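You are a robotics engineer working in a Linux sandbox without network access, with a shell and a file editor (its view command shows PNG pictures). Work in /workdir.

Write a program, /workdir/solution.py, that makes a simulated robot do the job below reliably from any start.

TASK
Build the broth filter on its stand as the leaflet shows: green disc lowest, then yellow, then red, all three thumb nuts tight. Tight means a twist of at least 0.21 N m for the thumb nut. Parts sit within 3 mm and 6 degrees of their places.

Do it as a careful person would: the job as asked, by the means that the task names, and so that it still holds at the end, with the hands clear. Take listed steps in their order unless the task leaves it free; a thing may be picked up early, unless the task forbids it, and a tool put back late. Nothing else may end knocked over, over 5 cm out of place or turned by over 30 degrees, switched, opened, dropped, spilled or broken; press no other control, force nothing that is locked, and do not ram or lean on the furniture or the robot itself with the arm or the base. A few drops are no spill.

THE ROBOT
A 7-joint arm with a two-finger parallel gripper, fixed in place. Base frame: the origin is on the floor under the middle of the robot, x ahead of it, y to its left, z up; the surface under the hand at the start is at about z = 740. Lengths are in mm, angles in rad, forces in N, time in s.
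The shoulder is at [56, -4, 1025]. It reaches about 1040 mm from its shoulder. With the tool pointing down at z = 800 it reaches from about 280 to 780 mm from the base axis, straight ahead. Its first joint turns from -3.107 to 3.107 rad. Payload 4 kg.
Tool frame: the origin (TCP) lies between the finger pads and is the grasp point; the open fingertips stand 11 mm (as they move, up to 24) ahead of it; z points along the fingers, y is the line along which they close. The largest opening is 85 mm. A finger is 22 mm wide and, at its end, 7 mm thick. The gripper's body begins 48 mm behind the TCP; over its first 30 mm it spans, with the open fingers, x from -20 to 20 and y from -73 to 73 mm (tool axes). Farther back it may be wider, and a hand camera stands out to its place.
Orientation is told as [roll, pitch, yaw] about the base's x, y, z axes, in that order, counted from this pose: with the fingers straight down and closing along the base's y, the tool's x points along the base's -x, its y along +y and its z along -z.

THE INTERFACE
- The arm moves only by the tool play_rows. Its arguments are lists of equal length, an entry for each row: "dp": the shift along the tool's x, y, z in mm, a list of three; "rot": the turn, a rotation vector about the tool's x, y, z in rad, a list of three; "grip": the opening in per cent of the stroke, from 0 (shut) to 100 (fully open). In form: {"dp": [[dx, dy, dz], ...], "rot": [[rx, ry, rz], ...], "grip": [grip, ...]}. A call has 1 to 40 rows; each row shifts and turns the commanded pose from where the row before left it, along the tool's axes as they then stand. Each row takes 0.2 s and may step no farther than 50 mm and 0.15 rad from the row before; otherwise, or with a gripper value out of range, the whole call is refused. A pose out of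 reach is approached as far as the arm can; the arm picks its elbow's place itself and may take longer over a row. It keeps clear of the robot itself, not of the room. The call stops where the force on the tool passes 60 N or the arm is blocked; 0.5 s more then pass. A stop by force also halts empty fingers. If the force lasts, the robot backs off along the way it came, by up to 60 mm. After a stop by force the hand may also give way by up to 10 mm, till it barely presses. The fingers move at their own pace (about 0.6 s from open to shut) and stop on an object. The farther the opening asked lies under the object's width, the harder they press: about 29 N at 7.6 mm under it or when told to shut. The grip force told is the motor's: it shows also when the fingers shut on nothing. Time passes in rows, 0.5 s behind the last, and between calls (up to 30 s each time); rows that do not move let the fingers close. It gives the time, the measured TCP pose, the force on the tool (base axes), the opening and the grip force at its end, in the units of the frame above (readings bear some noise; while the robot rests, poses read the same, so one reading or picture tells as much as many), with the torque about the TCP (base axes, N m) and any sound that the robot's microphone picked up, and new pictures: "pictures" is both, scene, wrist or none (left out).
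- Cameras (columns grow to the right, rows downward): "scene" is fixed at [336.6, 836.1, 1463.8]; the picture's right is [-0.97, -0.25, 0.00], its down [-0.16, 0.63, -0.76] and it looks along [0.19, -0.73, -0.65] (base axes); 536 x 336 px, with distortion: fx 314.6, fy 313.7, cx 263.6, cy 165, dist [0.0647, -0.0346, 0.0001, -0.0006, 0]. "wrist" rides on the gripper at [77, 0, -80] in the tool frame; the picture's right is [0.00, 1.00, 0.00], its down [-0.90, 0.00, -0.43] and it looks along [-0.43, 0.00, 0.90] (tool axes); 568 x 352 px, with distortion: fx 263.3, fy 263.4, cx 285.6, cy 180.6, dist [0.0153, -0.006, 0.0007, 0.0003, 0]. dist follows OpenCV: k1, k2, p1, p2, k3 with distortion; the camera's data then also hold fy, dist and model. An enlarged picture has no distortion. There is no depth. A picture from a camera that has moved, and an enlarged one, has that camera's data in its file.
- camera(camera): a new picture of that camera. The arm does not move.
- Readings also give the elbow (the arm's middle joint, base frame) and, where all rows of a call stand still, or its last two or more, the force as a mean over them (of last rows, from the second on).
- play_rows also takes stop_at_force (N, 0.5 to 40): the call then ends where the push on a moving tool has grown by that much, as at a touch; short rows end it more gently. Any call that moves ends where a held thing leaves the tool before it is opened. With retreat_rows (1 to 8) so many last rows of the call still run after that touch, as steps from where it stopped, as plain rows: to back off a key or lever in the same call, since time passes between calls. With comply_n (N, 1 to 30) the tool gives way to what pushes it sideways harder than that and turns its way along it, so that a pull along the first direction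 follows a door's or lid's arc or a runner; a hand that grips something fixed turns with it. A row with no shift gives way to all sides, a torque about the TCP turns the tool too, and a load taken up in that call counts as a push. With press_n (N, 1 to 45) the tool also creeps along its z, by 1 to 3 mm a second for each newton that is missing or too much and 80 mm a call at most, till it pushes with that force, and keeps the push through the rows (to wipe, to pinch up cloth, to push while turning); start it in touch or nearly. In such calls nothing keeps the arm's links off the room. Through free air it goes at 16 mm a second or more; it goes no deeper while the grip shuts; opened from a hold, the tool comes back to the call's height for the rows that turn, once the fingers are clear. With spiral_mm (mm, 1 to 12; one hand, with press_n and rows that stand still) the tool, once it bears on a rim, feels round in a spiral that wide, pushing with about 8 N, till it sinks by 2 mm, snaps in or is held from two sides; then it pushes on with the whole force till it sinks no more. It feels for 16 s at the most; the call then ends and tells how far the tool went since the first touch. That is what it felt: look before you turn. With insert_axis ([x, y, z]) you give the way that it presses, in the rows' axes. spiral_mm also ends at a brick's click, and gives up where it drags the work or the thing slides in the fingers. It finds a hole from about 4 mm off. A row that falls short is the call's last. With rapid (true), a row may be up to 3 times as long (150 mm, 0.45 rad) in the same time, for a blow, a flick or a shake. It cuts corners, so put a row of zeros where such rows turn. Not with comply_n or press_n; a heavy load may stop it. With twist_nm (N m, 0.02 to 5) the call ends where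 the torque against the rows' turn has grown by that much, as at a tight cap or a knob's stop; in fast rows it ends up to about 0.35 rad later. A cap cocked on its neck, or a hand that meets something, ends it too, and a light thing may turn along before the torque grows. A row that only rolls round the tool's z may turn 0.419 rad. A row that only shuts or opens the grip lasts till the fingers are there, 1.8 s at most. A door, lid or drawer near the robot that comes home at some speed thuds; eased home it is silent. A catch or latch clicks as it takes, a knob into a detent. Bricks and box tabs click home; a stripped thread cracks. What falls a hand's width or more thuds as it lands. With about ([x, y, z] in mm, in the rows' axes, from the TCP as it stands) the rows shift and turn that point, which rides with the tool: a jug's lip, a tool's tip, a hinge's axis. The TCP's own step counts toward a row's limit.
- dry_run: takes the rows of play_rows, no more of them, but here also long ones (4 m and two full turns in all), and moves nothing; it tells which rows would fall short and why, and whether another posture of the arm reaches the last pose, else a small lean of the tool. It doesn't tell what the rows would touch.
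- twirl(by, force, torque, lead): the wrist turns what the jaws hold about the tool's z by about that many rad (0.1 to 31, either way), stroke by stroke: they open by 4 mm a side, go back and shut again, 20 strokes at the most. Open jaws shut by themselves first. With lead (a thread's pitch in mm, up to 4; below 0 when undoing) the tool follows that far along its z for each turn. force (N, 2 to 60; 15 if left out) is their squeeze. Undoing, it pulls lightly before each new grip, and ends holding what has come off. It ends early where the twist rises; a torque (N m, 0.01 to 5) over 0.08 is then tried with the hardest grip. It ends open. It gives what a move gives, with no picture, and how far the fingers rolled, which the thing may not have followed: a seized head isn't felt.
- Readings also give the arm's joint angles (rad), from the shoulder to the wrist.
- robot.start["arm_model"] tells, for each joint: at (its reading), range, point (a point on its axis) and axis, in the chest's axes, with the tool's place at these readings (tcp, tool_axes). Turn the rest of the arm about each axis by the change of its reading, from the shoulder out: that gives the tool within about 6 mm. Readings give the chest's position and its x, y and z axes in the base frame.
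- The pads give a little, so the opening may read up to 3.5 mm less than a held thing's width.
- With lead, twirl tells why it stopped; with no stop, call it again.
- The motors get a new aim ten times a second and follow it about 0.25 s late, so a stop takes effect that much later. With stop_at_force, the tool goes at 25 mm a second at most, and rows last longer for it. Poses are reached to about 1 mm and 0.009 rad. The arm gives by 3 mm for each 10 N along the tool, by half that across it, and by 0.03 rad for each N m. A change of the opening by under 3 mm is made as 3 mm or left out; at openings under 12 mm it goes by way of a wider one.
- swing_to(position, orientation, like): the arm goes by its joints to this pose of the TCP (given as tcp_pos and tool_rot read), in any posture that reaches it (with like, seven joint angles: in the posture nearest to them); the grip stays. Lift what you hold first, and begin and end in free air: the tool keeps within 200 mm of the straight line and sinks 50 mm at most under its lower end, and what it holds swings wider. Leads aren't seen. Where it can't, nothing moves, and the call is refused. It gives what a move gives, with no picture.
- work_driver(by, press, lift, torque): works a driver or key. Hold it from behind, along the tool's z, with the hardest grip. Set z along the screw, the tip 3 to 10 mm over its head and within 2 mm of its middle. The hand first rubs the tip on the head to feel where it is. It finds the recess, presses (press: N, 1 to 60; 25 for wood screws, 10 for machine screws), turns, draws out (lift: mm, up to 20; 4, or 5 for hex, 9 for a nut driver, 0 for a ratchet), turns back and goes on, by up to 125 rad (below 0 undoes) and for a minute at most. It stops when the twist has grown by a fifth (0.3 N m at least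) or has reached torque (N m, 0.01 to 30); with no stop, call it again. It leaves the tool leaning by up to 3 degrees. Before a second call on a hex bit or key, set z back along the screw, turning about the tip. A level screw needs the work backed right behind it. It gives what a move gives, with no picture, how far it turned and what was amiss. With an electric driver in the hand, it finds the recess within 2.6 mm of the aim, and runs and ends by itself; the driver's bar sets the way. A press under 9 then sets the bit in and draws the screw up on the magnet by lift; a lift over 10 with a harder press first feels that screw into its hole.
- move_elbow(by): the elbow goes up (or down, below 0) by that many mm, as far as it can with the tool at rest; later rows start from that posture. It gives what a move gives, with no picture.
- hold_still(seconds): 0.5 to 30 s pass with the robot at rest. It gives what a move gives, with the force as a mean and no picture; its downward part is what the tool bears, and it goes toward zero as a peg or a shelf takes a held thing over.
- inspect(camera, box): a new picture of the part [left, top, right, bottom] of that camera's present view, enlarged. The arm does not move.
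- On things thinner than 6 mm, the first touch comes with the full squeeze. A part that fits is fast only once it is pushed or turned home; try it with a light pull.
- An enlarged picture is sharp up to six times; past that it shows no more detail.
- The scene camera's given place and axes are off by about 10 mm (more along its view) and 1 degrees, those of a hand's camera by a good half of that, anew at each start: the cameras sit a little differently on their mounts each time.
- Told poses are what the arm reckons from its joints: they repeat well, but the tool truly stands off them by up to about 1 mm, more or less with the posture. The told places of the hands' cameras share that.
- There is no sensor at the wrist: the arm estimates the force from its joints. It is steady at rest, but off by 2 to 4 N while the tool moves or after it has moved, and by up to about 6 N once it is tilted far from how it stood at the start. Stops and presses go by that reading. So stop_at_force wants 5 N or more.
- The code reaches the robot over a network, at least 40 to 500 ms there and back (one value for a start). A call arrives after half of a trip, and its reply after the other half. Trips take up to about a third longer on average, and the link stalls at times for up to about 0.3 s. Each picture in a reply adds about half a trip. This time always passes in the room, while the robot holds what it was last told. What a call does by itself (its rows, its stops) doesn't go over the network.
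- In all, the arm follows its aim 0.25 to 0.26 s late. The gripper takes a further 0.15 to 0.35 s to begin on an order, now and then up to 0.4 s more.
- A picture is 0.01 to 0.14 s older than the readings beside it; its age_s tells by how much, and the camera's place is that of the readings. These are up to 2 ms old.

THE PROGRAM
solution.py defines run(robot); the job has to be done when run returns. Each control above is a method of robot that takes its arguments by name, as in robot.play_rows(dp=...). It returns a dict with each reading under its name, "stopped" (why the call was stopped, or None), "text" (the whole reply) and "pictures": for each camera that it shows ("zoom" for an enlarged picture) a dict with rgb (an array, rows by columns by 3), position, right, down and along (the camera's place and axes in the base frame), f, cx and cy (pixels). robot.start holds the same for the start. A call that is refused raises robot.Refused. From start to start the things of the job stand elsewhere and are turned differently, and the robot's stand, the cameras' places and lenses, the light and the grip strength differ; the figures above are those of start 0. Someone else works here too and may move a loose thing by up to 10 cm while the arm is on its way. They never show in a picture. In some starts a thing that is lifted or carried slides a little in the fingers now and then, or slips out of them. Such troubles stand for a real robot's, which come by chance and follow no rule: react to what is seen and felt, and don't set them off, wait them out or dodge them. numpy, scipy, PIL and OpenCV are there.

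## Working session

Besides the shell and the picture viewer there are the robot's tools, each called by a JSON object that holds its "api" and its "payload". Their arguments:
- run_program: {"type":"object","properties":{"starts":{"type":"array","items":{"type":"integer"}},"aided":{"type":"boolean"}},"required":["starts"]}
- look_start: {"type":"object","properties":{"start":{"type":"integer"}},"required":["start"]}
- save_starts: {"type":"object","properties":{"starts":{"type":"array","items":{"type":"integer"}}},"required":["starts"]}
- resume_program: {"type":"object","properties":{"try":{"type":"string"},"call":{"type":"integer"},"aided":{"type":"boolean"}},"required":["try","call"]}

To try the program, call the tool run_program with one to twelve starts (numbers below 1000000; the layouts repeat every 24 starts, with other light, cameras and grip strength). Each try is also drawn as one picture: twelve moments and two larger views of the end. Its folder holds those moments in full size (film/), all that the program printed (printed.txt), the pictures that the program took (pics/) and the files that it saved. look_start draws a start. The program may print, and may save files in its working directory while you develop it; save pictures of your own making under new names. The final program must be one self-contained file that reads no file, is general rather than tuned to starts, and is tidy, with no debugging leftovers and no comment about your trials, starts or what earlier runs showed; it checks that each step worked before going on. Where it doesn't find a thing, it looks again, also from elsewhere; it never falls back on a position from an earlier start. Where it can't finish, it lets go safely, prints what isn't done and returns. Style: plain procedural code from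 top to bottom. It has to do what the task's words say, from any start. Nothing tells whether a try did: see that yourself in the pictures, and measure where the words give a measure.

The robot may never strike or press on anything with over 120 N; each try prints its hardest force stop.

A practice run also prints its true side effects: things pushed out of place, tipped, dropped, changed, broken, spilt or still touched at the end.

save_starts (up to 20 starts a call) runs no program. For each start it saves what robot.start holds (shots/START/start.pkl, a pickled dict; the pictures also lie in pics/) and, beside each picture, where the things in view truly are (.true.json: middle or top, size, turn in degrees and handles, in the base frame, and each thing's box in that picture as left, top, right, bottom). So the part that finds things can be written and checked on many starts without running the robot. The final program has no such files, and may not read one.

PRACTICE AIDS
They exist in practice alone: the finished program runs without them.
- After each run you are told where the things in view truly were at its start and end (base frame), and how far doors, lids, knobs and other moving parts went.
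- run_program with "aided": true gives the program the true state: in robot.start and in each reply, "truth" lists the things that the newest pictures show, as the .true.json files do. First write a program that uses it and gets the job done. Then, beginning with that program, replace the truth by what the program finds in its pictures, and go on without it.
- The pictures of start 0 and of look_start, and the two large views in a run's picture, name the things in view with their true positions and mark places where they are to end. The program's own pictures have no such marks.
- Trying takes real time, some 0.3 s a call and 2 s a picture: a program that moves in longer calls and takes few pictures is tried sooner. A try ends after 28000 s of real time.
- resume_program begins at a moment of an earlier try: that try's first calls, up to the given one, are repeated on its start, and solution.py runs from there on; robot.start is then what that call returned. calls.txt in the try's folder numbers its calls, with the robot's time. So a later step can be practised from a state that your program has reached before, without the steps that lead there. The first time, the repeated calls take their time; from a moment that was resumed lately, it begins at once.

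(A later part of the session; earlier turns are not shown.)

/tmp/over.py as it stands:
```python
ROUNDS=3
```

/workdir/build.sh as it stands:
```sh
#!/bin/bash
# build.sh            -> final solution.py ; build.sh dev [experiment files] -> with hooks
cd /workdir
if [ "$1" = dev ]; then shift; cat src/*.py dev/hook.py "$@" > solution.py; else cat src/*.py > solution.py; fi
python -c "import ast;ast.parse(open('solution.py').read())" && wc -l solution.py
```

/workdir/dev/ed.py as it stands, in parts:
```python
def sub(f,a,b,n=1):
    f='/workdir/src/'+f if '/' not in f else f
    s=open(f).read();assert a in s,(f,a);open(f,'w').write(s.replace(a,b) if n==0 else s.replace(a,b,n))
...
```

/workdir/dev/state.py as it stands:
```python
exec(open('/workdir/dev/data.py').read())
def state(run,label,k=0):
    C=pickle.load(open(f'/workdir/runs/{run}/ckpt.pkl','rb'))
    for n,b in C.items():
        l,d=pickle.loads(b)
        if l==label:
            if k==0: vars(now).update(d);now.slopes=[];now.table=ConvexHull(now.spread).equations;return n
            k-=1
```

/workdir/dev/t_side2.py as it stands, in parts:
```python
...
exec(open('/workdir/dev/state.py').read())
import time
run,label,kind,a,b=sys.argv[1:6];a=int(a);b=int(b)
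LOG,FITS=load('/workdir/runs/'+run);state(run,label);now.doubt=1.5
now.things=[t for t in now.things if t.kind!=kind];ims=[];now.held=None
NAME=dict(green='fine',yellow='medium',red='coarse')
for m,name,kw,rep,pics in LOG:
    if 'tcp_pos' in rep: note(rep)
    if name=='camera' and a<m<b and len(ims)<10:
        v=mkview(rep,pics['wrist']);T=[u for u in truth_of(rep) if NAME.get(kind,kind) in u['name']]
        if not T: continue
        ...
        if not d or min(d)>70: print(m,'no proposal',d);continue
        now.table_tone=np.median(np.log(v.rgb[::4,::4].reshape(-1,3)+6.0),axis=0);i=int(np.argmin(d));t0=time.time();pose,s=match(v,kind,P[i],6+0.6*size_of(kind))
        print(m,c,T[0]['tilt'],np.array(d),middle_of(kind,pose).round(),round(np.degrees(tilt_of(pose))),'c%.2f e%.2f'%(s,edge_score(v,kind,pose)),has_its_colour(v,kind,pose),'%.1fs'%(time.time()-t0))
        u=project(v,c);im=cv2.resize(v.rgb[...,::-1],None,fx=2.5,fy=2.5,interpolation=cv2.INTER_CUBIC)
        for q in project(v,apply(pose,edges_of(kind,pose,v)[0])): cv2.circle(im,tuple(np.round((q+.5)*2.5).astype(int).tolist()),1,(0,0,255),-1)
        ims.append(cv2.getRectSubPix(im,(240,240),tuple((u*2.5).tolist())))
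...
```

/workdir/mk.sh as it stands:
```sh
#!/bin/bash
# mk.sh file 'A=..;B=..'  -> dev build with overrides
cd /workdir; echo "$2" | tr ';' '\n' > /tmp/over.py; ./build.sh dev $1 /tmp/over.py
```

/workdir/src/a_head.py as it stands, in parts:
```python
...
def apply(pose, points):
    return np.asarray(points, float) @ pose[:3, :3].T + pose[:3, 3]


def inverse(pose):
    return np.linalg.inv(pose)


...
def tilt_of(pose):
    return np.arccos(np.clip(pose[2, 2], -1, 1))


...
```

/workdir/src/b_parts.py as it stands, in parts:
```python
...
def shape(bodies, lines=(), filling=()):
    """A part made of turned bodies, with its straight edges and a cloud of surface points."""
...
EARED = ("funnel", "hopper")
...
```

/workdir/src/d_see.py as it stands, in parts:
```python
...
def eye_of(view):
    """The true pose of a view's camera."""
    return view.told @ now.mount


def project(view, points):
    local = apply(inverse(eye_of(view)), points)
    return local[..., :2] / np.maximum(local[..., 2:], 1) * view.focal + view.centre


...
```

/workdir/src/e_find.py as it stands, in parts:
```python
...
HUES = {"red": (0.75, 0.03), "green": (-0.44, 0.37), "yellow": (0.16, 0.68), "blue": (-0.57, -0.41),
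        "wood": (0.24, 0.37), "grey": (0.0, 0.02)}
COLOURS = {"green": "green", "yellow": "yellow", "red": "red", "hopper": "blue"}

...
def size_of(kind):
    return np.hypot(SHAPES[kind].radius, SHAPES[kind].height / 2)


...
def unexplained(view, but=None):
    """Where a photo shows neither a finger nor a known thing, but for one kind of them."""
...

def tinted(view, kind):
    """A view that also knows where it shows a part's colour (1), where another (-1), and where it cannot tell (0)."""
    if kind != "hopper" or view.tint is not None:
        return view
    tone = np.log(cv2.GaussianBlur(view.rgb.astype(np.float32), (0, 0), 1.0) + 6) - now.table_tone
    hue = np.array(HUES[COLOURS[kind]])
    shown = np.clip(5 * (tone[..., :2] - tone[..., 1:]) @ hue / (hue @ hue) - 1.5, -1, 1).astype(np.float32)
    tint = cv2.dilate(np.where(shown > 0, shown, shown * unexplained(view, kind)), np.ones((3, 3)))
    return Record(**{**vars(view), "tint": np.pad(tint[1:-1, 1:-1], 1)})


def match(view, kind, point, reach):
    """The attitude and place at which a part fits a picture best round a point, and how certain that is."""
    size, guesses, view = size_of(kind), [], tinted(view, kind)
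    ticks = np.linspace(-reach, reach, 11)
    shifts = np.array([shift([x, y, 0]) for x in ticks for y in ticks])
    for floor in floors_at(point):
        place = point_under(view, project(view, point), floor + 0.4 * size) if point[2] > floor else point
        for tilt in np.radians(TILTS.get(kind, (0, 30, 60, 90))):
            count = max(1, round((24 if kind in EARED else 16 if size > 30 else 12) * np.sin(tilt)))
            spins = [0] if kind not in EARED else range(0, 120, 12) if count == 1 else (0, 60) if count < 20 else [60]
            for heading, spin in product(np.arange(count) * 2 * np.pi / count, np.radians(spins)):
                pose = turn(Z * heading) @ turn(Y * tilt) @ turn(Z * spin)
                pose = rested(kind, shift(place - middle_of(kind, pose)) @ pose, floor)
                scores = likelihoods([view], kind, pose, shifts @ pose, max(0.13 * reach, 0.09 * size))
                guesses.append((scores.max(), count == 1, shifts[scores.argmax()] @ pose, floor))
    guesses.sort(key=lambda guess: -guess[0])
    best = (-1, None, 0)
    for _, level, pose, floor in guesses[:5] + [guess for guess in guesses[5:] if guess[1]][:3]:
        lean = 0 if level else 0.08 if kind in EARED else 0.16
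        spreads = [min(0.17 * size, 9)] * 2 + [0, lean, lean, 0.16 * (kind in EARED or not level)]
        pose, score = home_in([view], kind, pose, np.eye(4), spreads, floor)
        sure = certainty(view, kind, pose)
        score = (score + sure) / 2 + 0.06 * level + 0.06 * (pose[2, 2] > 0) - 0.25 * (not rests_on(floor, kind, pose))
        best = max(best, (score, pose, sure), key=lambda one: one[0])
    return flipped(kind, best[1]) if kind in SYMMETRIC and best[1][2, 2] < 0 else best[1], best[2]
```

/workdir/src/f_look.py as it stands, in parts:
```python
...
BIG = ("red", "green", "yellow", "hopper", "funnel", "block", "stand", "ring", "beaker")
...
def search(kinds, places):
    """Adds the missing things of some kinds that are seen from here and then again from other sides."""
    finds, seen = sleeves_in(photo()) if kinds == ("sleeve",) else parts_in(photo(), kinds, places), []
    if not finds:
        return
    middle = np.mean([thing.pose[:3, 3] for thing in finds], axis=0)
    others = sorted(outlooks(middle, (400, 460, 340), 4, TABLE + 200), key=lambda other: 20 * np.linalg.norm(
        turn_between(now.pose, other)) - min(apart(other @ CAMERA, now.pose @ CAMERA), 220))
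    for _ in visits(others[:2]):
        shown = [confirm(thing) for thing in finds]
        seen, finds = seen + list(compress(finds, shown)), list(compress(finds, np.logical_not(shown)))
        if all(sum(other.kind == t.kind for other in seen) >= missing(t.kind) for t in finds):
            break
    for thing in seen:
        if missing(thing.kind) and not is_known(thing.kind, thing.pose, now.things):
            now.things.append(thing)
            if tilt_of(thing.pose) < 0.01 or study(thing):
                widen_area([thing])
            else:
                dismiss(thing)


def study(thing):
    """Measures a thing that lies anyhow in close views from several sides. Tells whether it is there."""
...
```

View /tmp/m.png

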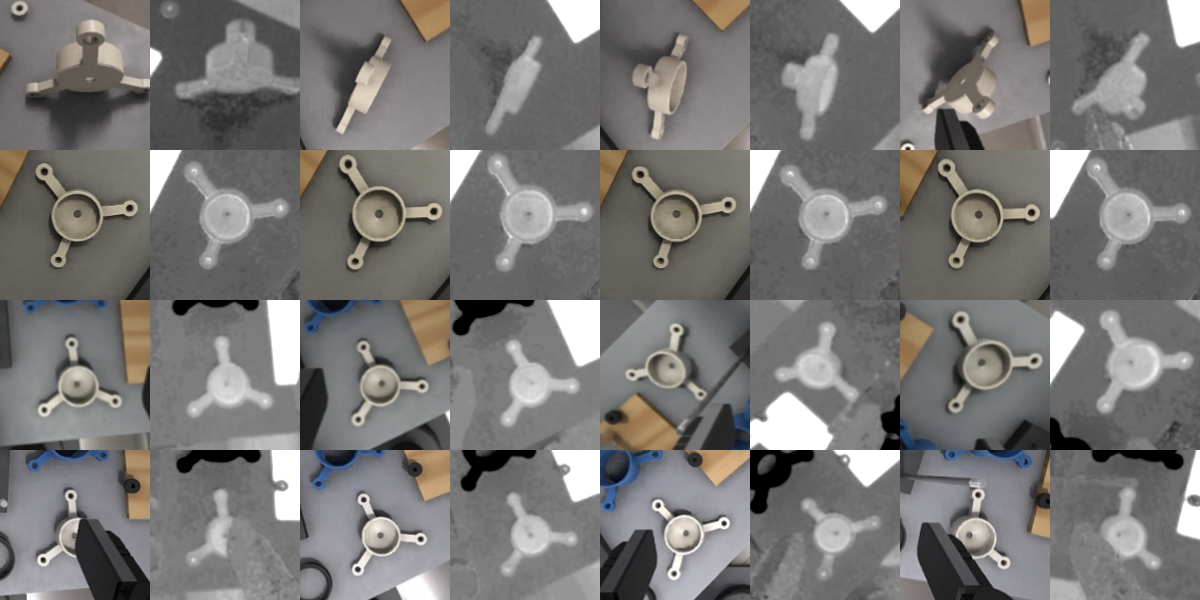

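```bash
cd /workdir && cat dev/ed.py && python - <<'E'
exec(open('dev/ed.py').read())
s=open('src/e_find.py').read()
a=s.index('def tinted');b=s.index('def match')
s=s[:a]+'''def tinted(view, kind):
    """A view that also knows where it shows a part's colour (1), where another (-1), and where it cannot tell (0)."""
    if kind not in EARED or view.tint is not None:
        return view
    tone = np.log(cv2.GaussianBlur(view.rgb.astype(np.float32), (0, 0), 1.0) + 6)
    hues, own = tone[..., :2] - tone[..., 1:], np.array(HUES["blue"] if kind == "hopper" else CREAM)
    share = (hues - np.median(hues[::4, ::4], axis=(0, 1))) @ own / (own @ own)
    shown = np.clip(5 * np.minimum(share, 2.6 - share) - 1.5, -1, 1).astype(np.float32)
    tint = cv2.dilate(np.where(shown > 0, shown, shown * unexplained(view, kind)), np.ones((3, 3)))
    return Record(**{**vars(view), "tint": np.pad(tint[1:-1, 1:-1], 1)})


'''+s[b:]
s=s.replace('''COLOURS = {"green"''','''CREAM = (0.08, 0.12)
COLOURS = {"green"''')
open('src/e_find.py','w').write(s)
E
python - <<'E'
s=open('/workdir/dev/t_side2.py').read()
s=s.replace("pose,s=match(v,kind,P[i],6+0.6*size_of(kind))","reach=6+0.6*size_of(kind);z=crop(v,P[i],reach+size_of(kind)+6);pose,s=match(z,kind,P[i],reach)")
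s=s.replace("import time","""import time
def crop(v,p,margin):
    u=project(v,p);h=margin*v.focal[0]/(apply(inverse(eye_of(v)),p)[2]);lo=np.maximum(u-h,0).astype(int);hi=np.minimum(u+h,v.rgb.shape[1::-1]).astype(int)
    rgb=cv2.resize(v.rgb[lo[1]:hi[1],lo[0]:hi[0]],None,fx=2,fy=2,interpolation=cv2.INTER_CUBIC)
    return Record(**{**vars(v),'rgb':rgb,'tone':np.log(rgb.astype(np.float32)+20),'focal':v.focal*2,'centre':(v.centre-lo+.5)*2-.5})
""")
s=s.replace("fx=2.5,fy=2.5","fx=1.5,fy=1.5").replace("*2.5","*1.5").replace("len(ims)<10:\n","len(ims)<10:\n").replace(",1,(0,0,255),-1)",",0,(0,0,255),-1)")
open('/workdir/dev/t_side2.py','w').write(s)
E
python dev/t_side2.py 045_start52 funnel3 funnel 584 660;cp /tmp/m.png /tmp/m1.png; python dev/t_side2.py 045_start51 hopper1 hopper 70 200; python -c "
import cv2,numpy as np
cv2.imwrite('/tmp/m.png',np.vstack([cv2.imread('/tmp/m1.png'),cv2.imread('/tmp/m.png')]))"
```

```text
def sub(f,a,b,n=1):
    f='/workdir/src/'+f if '/' not in f else f
    s=open(f).read();assert a in s,(f,a);open(f,'w').write(s.replace(a,b) if n==0 else s.replace(a,b,n))
def redef(f,name,code):
    "replace top-level function name with code"
    import re
    f='/workdir/src/'+f if '/' not in f else f
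    s=open(f).read();i=s.index('def '+name+'(')
    m=re.search(r'\n\n\n(?=\S)',s[i:]);j=i+m.start() if m else len(s.rstrip('\n'))
    code=code.strip('\n')
    open(f,'w').write(s[:i]+code+s[j:] if code else s[:i].rstrip('\n')+s[j:])
587 [511.  81. 780.] 90 [ 17. 234. 174.] [428.   4. 790.] 34 c0.22 e0.13 True 2.3s
592 [511.  81. 780.] 90 [199. 359.  53. 182.] [494.  85. 790.] 90 c0.30 e0.60 True 2.2s
598 [511.  81. 780.] 90 [386. 195. 322.  43. 354. 168.] [494.  84. 790.] 90 c0.39 e0.54 True 1.9s
606 [511.  81. 780.] 90 [354. 215.  31. 179. 283.] [494.  85. 790.] 90 c0.60 e0.50 True 2.2s
613 [511.  81. 780.] 90 [389. 230.  42. 167. 172. 295.] [494.  85. 790.] 90 c0.49 e0.43 True 2.0s
621 no proposal [np.float64(277.0), np.float64(175.0), np.float64(143.0), np.float64(154.0)]
627 [511.  81. 780.] 90 [340.  53. 258.] [497.  83. 791.] 90 c0.26 e0.65 True 2.1s
633 no proposal [np.float64(393.0), np.float64(133.0), np.float64(215.0)]
639 [511.  81. 780.] 90 [398. 230.  68.] [510.  84. 786.] 111 c0.15 e0.31 True 1.6s
644 [511.  81. 780.] 90 [464. 739. 174. 663.  66. 266.] [496.  77. 776.] 22 c0.33 e0.37 False 1.4s
652 no proposal [np.float64(247.0)]
656 [511.  81. 780.] 90 [724. 383. 341. 354. 284.  63.] [507.  95. 797.] 112 c0.33 e0.67 True 1.7s
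83 [585. 338. 776.] 162 [ 53.  44. 233.  72. 365. 266. 339. 211.] [561. 340. 780.] 163 c0.52 e0.47 True 1.8s
94 [585. 338. 776.] 162 [ 42.  48. 103. 211. 283. 200.] [562. 339. 781.] 163 c0.62 e0.52 True 2.4s
103 [585. 338. 776.] 162 [ 18.  44. 250. 351. 267. 341.] [562. 339. 779.] 166 c0.50 e0.48 True 2.4s
112 [585. 338. 776.] 162 [ 53.  44. 235.  72. 367. 268. 339. 366.] [561. 341. 780.] 164 c0.52 e0.47 True 2.1s
123 [585. 338. 776.] 162 [ 41.  47. 102. 212. 281. 199.] [562. 339. 780.] 163 c0.63 e0.52 True 2.4s
132 [585. 338. 776.] 162 [ 18.  44. 251. 352. 273. 342.] [562. 339. 780.] 163 c0.61 e0.54 True 2.5s
141 [585. 338. 776.] 162 [ 42.  23. 266. 327. 337. 240. 209.] [562. 340. 781.] 163 c0.63 e0.54 True 2.5s
150 [585. 338. 776.] 162 [ 40.  29. 227. 344.] [562. 338. 780.] 163 c0.67 e0.54 True 2.5s
156 [585. 338. 776.] 162 [ 28. 128. 209. 437. 339. 429.] [559. 339. 781.] 162 c0.48 e0.53 True 2.0s
164 [585. 338. 776.] 162 [ 34.  47. 222. 343.] [558. 342. 781.] 162 c0.49 e0.49 True 2.1s
```

View /tmp/m.png

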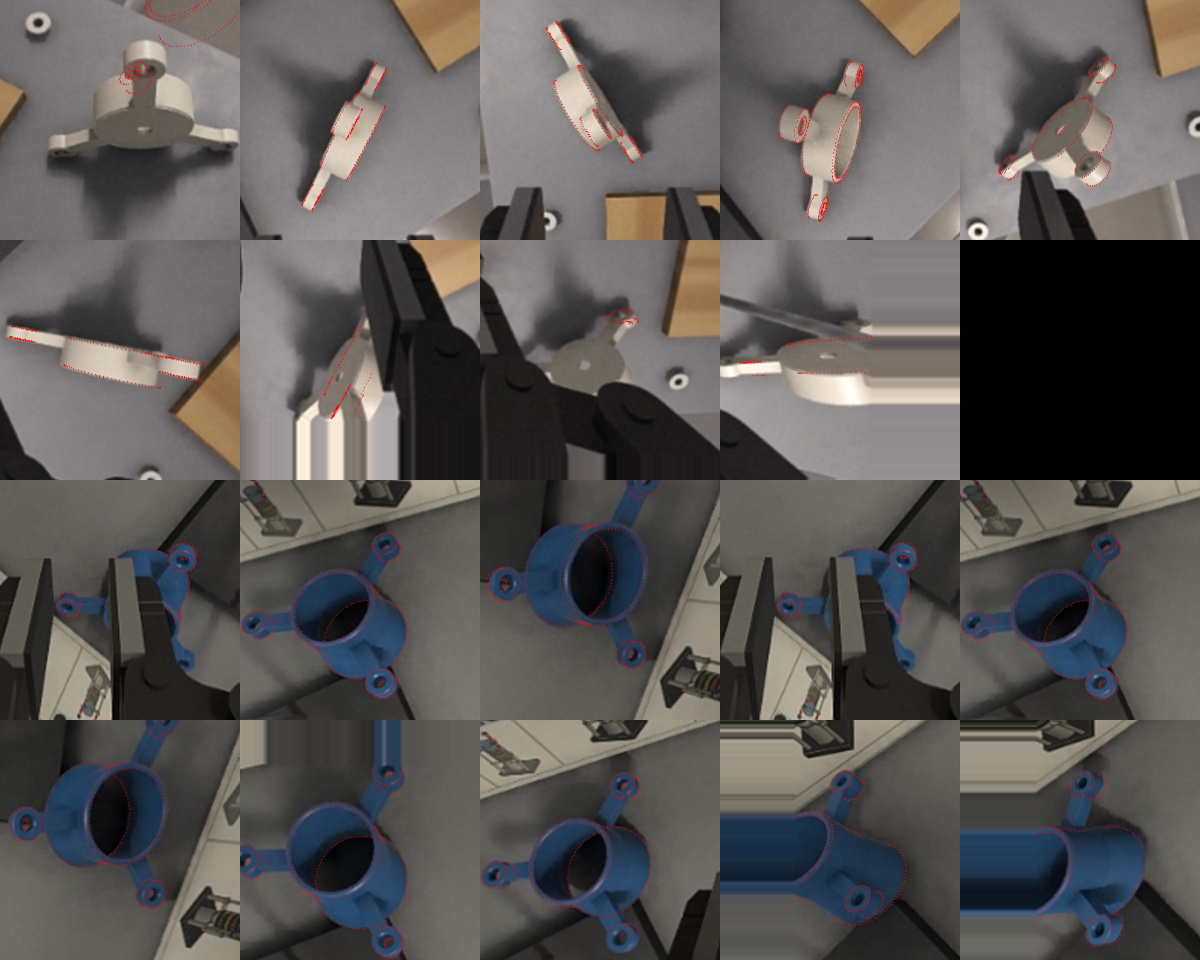

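```bash
cd /workdir && python - <<'E'
exec(open('dev/ed.py').read())
sub('f_look.py','''            if tilt_of(thing.pose) < 0.01 or study(thing):''','''            if (tilt_of(thing.pose) < 0.01 and thing.kind not in BIG) or study(thing):''')
E
cat dev/e12.py; cat src/i_nuts.py
```

```text
# full run with checkpoints and, with DROPS, deliberate drops.  RESUME: run name prefix; the checkpoint is matched by pose
RESUME=None
LAST=99
DROPS=1
import glob,os
_print=print
def print(*a):
    _print(f'#{now.robot.n}',*a);DETAIL.append('!! '+' '.join(map(str,a)))
_match=match
def match(view,kind,point,reach):
    p,s=_match(view,kind,point,reach);MATCH.append((now.robot.n,kind,point,p,s));return p,s
MATCH=[]
_confirm=confirm
def confirm(thing):
    ok=_confirm(thing);FITS.append((now.robot.n,'conf',thing.kind,thing.pose,ok));DETAIL.append(f'   conf {thing.kind} {middle_of(thing.kind,thing.pose).round().tolist()} tilt {np.degrees(tilt_of(thing.pose)):.0f} {ok}');return ok
_study=study
def study(thing):
    ok=_study(thing);m=middle_of(thing.kind,thing.pose);DETAIL.append(f'   study {thing.kind} {m.round(1).tolist()} tilt {np.degrees(tilt_of(thing.pose)):.0f} {ok} true {tr(NAME.get(thing.kind,thing.kind),m)}');return ok
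class Enough(Exception): pass
_take=take
def take(kind,seat):
    i=19-len(steps_left())
    if i>LAST: raise Enough()
    checkpoint(i);return _take(kind,seat)
_tighten=tighten
def tighten():
    checkpoint(19);return _tighten()
_seat_held=seat_held
DROPPED=set()
def seat_held(seat):
    i=19-len(steps_left())
    if DROPS and i not in DROPPED and i in PLAN:
        DROPPED.add(i);kind=now.held.kind
        c,s=best_seating(kind,seat,now.in_hand,obstacles())
        bring_near();rows=paced(way_to(now.stand.pose@shift(Z*(entry_height(kind,s)+25))@s@inverse(now.in_hand),CRUISING),42.0)
        anywhere=RNG.random()<0.3;ok=[k for k,p in enumerate(rows) if apart(p,now.stand.pose)>(95 if anywhere else 150) and (anywhere or p[2,3]<1010)] or [0]
        k=ok[int(RNG.random()*len(ok))]
        print(f'DROP {kind} at {rows[k][:3,3].round().tolist()}')
        rows=rows[:k+4];play(rows,[0.0]*min(k,len(rows))+[min(85,GRIPS[kind].width+12)]*(len(rows)-min(k,len(rows))))
        thing=now.held;now.held=None;thing.pose=now.pose@now.in_hand;forget(thing);raise Trouble('dropped')
    return _seat_held(seat)
def experiment(robot):
    global RNG,PLAN
    RNG=np.random.default_rng(int(abs(robot.start['tcp_pos'][0])*10));PLAN=set(RNG.choice(19,DROPS,replace=False).tolist())
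    try:
        if RESUME:
            for path in sorted(glob.glob(f'/workdir/runs/{RESUME}*/ckpt.pkl')):
                for n,b in pickle.load(open(path,'rb')).items():
                    if np.linalg.norm(pickle.loads(b)[1]['pose'][:3,3]-robot.start['tcp_pos'])<0.3: found=(os.path.basename(os.path.dirname(path)),n)
            restore(robot,*found);vars(now).setdefault('reseatings',0);vars(now).setdefault('sides',1);now.table=ConvexHull(now.spread).equations;vars(now).setdefault('table_tone',np.log([140.,140,140]))
        else: begin(robot);prepare()
        build();print('DONE')
    except Enough: print('ENOUGH')
    except Trouble as e: print('STOPPED',e)
    finally: pickle.dump(MATCH,open('match.pkl','wb'))
    withdraw()


# ---------------------------------------------------------------- the thumb nuts

LEAD = 1.35 / (2 * np.pi)
NUT_SEAT = PLATE_TOP + 231.0
NUT_OPEN = 35.0
TWIST = 0.3


def wrench_pose(nut, swivel, rise=0.0):
    """The tool's pose at a nut on its rod, at a height that serves all along the thread."""
    place = apply(now.stand.pose, [*nut.seat[:2, 3], NUT_SEAT + 1.0 + rise]) + nut.offset
    return shift(place) @ turn(Z * (wrench_heading(nut.seat) + swivel)) @ grasp_of("nut", 1, 0)


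def roll_rows(nut, start, end):
    return [wrench_pose(nut, swivel) for swivel in np.linspace(start, end, int(abs(end - start) / 0.23) + 2)[1:]]


def sight_nut(nut, reach):
    """Measures a nut on its rod from both ends of a stroke. Returns how far it is over its washer."""
    hopper, views = things_of("hopper")[0], []
    shown = np.vstack([apply(t.pose, SHAPES[t.kind].cloud) for t in (nut, hopper)])
    rise = max(0.0, now.aim[2, 3] - wrench_pose(nut, 0)[2, 3])
    if now.opening != NUT_OPEN:
        set_gap(NUT_OPEN)
    for swivel in (-SWIVEL, SWIVEL):
        if not is_near(now.aim, wrench_pose(nut, swivel, rise), 6):
            move(wrench_pose(nut, swivel, rise))
        views.append(close_up(shown, 5))
    pose = best_shift(views[1], "hopper", hopper.pose, 5)
    for _ in range(2):
        pose, quality = fit(views, "hopper", pose, [2, 2, 1, 0.002, 0.002, 0.02])
    if quality < 0.2:
        raise Trouble("the stand is not where it was")
    stand = pose @ inverse(hopper.seat)
    set_stand(shift([*stand[:2, 3], TABLE]) @ turn(Z * heading_of(stand)))
    seen = best_shift(views[1], "nut", stand @ nut.seat, reach, (Z, now.pose[:3, 1] * 1.5 / reach))
    for _ in range(2):
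        seen, quality = fit(views, "nut", seen, [1.5, 1.5, 1.5, 0, 0, 0])
    if quality < 0.22:
        nut.tried.append(now.pose)
        if len(nut.tried) > 1:
            forget(nut)
        raise Trouble("the nut is not on its rod")
    nut.seat[2, 3] = (inverse(stand) @ seen)[2, 3]
    nut.pose = now.stand.pose @ nut.seat
    nut.offset = (seen[:3, 3] - nut.pose[:3, 3]) * [1, 1, 0]
    return nut.seat[2, 3] - NUT_SEAT


def check_nut(stopped=None):
    if stopped or not 24 < now.gap < 31:
        raise Trouble("the fingers lost the nut on its rod")


def turn_on(nut, strokes):
    """Turns a nut on by some strokes, which are short so that the fingers clear the hopper. Ends holding it."""
    forth, back = roll_rows(nut, SWIVEL, -SWIVEL), roll_rows(nut, -SWIVEL, SWIVEL)
    move(back[-1])
    for done in range(0, strokes, 2):
        count, skip = min(2, strokes - done), 0 if done else 1 + len(back)
        poses = ([forth[-1]] + back + [back[-1]] + forth) * count
        gaps = ([NUT_OPEN] * (1 + len(back)) + [0.0] * (1 + len(forth))) * count
        check_nut(play(poses[skip:], gaps[skip:]))


def run_down(nut):
    """Turns a nut down its thread till it meets its washer, but no farther: one nut alone would tilt the hopper."""
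    for _ in range(6):
        strokes = min(16, round((sight_nut(nut, 3) - 0.2) / (2 * SWIVEL * LEAD)))
        if strokes > 0:
            turn_on(nut, strokes)
            nut.seat[2, 3] -= strokes * 2 * SWIVEL * LEAD
            nut.pose = now.stand.pose @ nut.seat
        if strokes < 5:
            return
    raise Trouble("a nut does not go down its thread")


def start_nut(seat):
    """Gives the held nut its first turn on the rod, and leaves it there."""
    nut, rod = now.held, now.stand.pose @ seat
    play([rod @ shift(-Z * LEAD * angle) @ turn(-Z * angle) @ inverse(rod) @ now.aim
          for angle in np.linspace(0, 2 * SWIVEL, 15)[1:]])
    nut.seat, nut.offset, nut.tried = shift([*seat[:2, 3], ROD_TOP - 6]), np.zeros(3), []
    now.held, nut.pose = None, now.stand.pose @ nut.seat


def leave_nut():
    set_gap(NUT_OPEN)
    rise(26)


def holds_twist(nut):
    """Takes a nut anew and tries to turn it on. Tells whether it withstood the twist."""
    back = roll_rows(nut, -SWIVEL, SWIVEL)
    check_nut(play([now.aim] + back + [back[-1]], [NUT_OPEN] * (1 + len(back)) + [0.0]))
    stopped = play(roll_rows(nut, SWIVEL, -SWIVEL), twist_nm=TWIST)
    check_nut()
    return bool(stopped)


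def tighten():
    """Draws the nuts down in turn, till all three withstand the twist one after the other."""
    nuts, in_a_row = [nut for nut in things_of("nut") if nut.seat is not None], 0
    for visit in range(24):
        nut = nuts[visit % 3]
        now.opening = NUT_OPEN
        travel(wrench_pose(nut, -SWIVEL, 22))
        run_down(nut)
        turn_on(nut, 2 if visit < 3 else 1)
        in_a_row = in_a_row + 1 if holds_twist(nut) else 0
        leave_nut()
        if in_a_row == 3:
            return
    raise Trouble("the nuts did not get tight")
```

```bash
cd /workdir && ./mk.sh dev/e12.py 'DROPS=0'
```

```text
2446 solution.py
```

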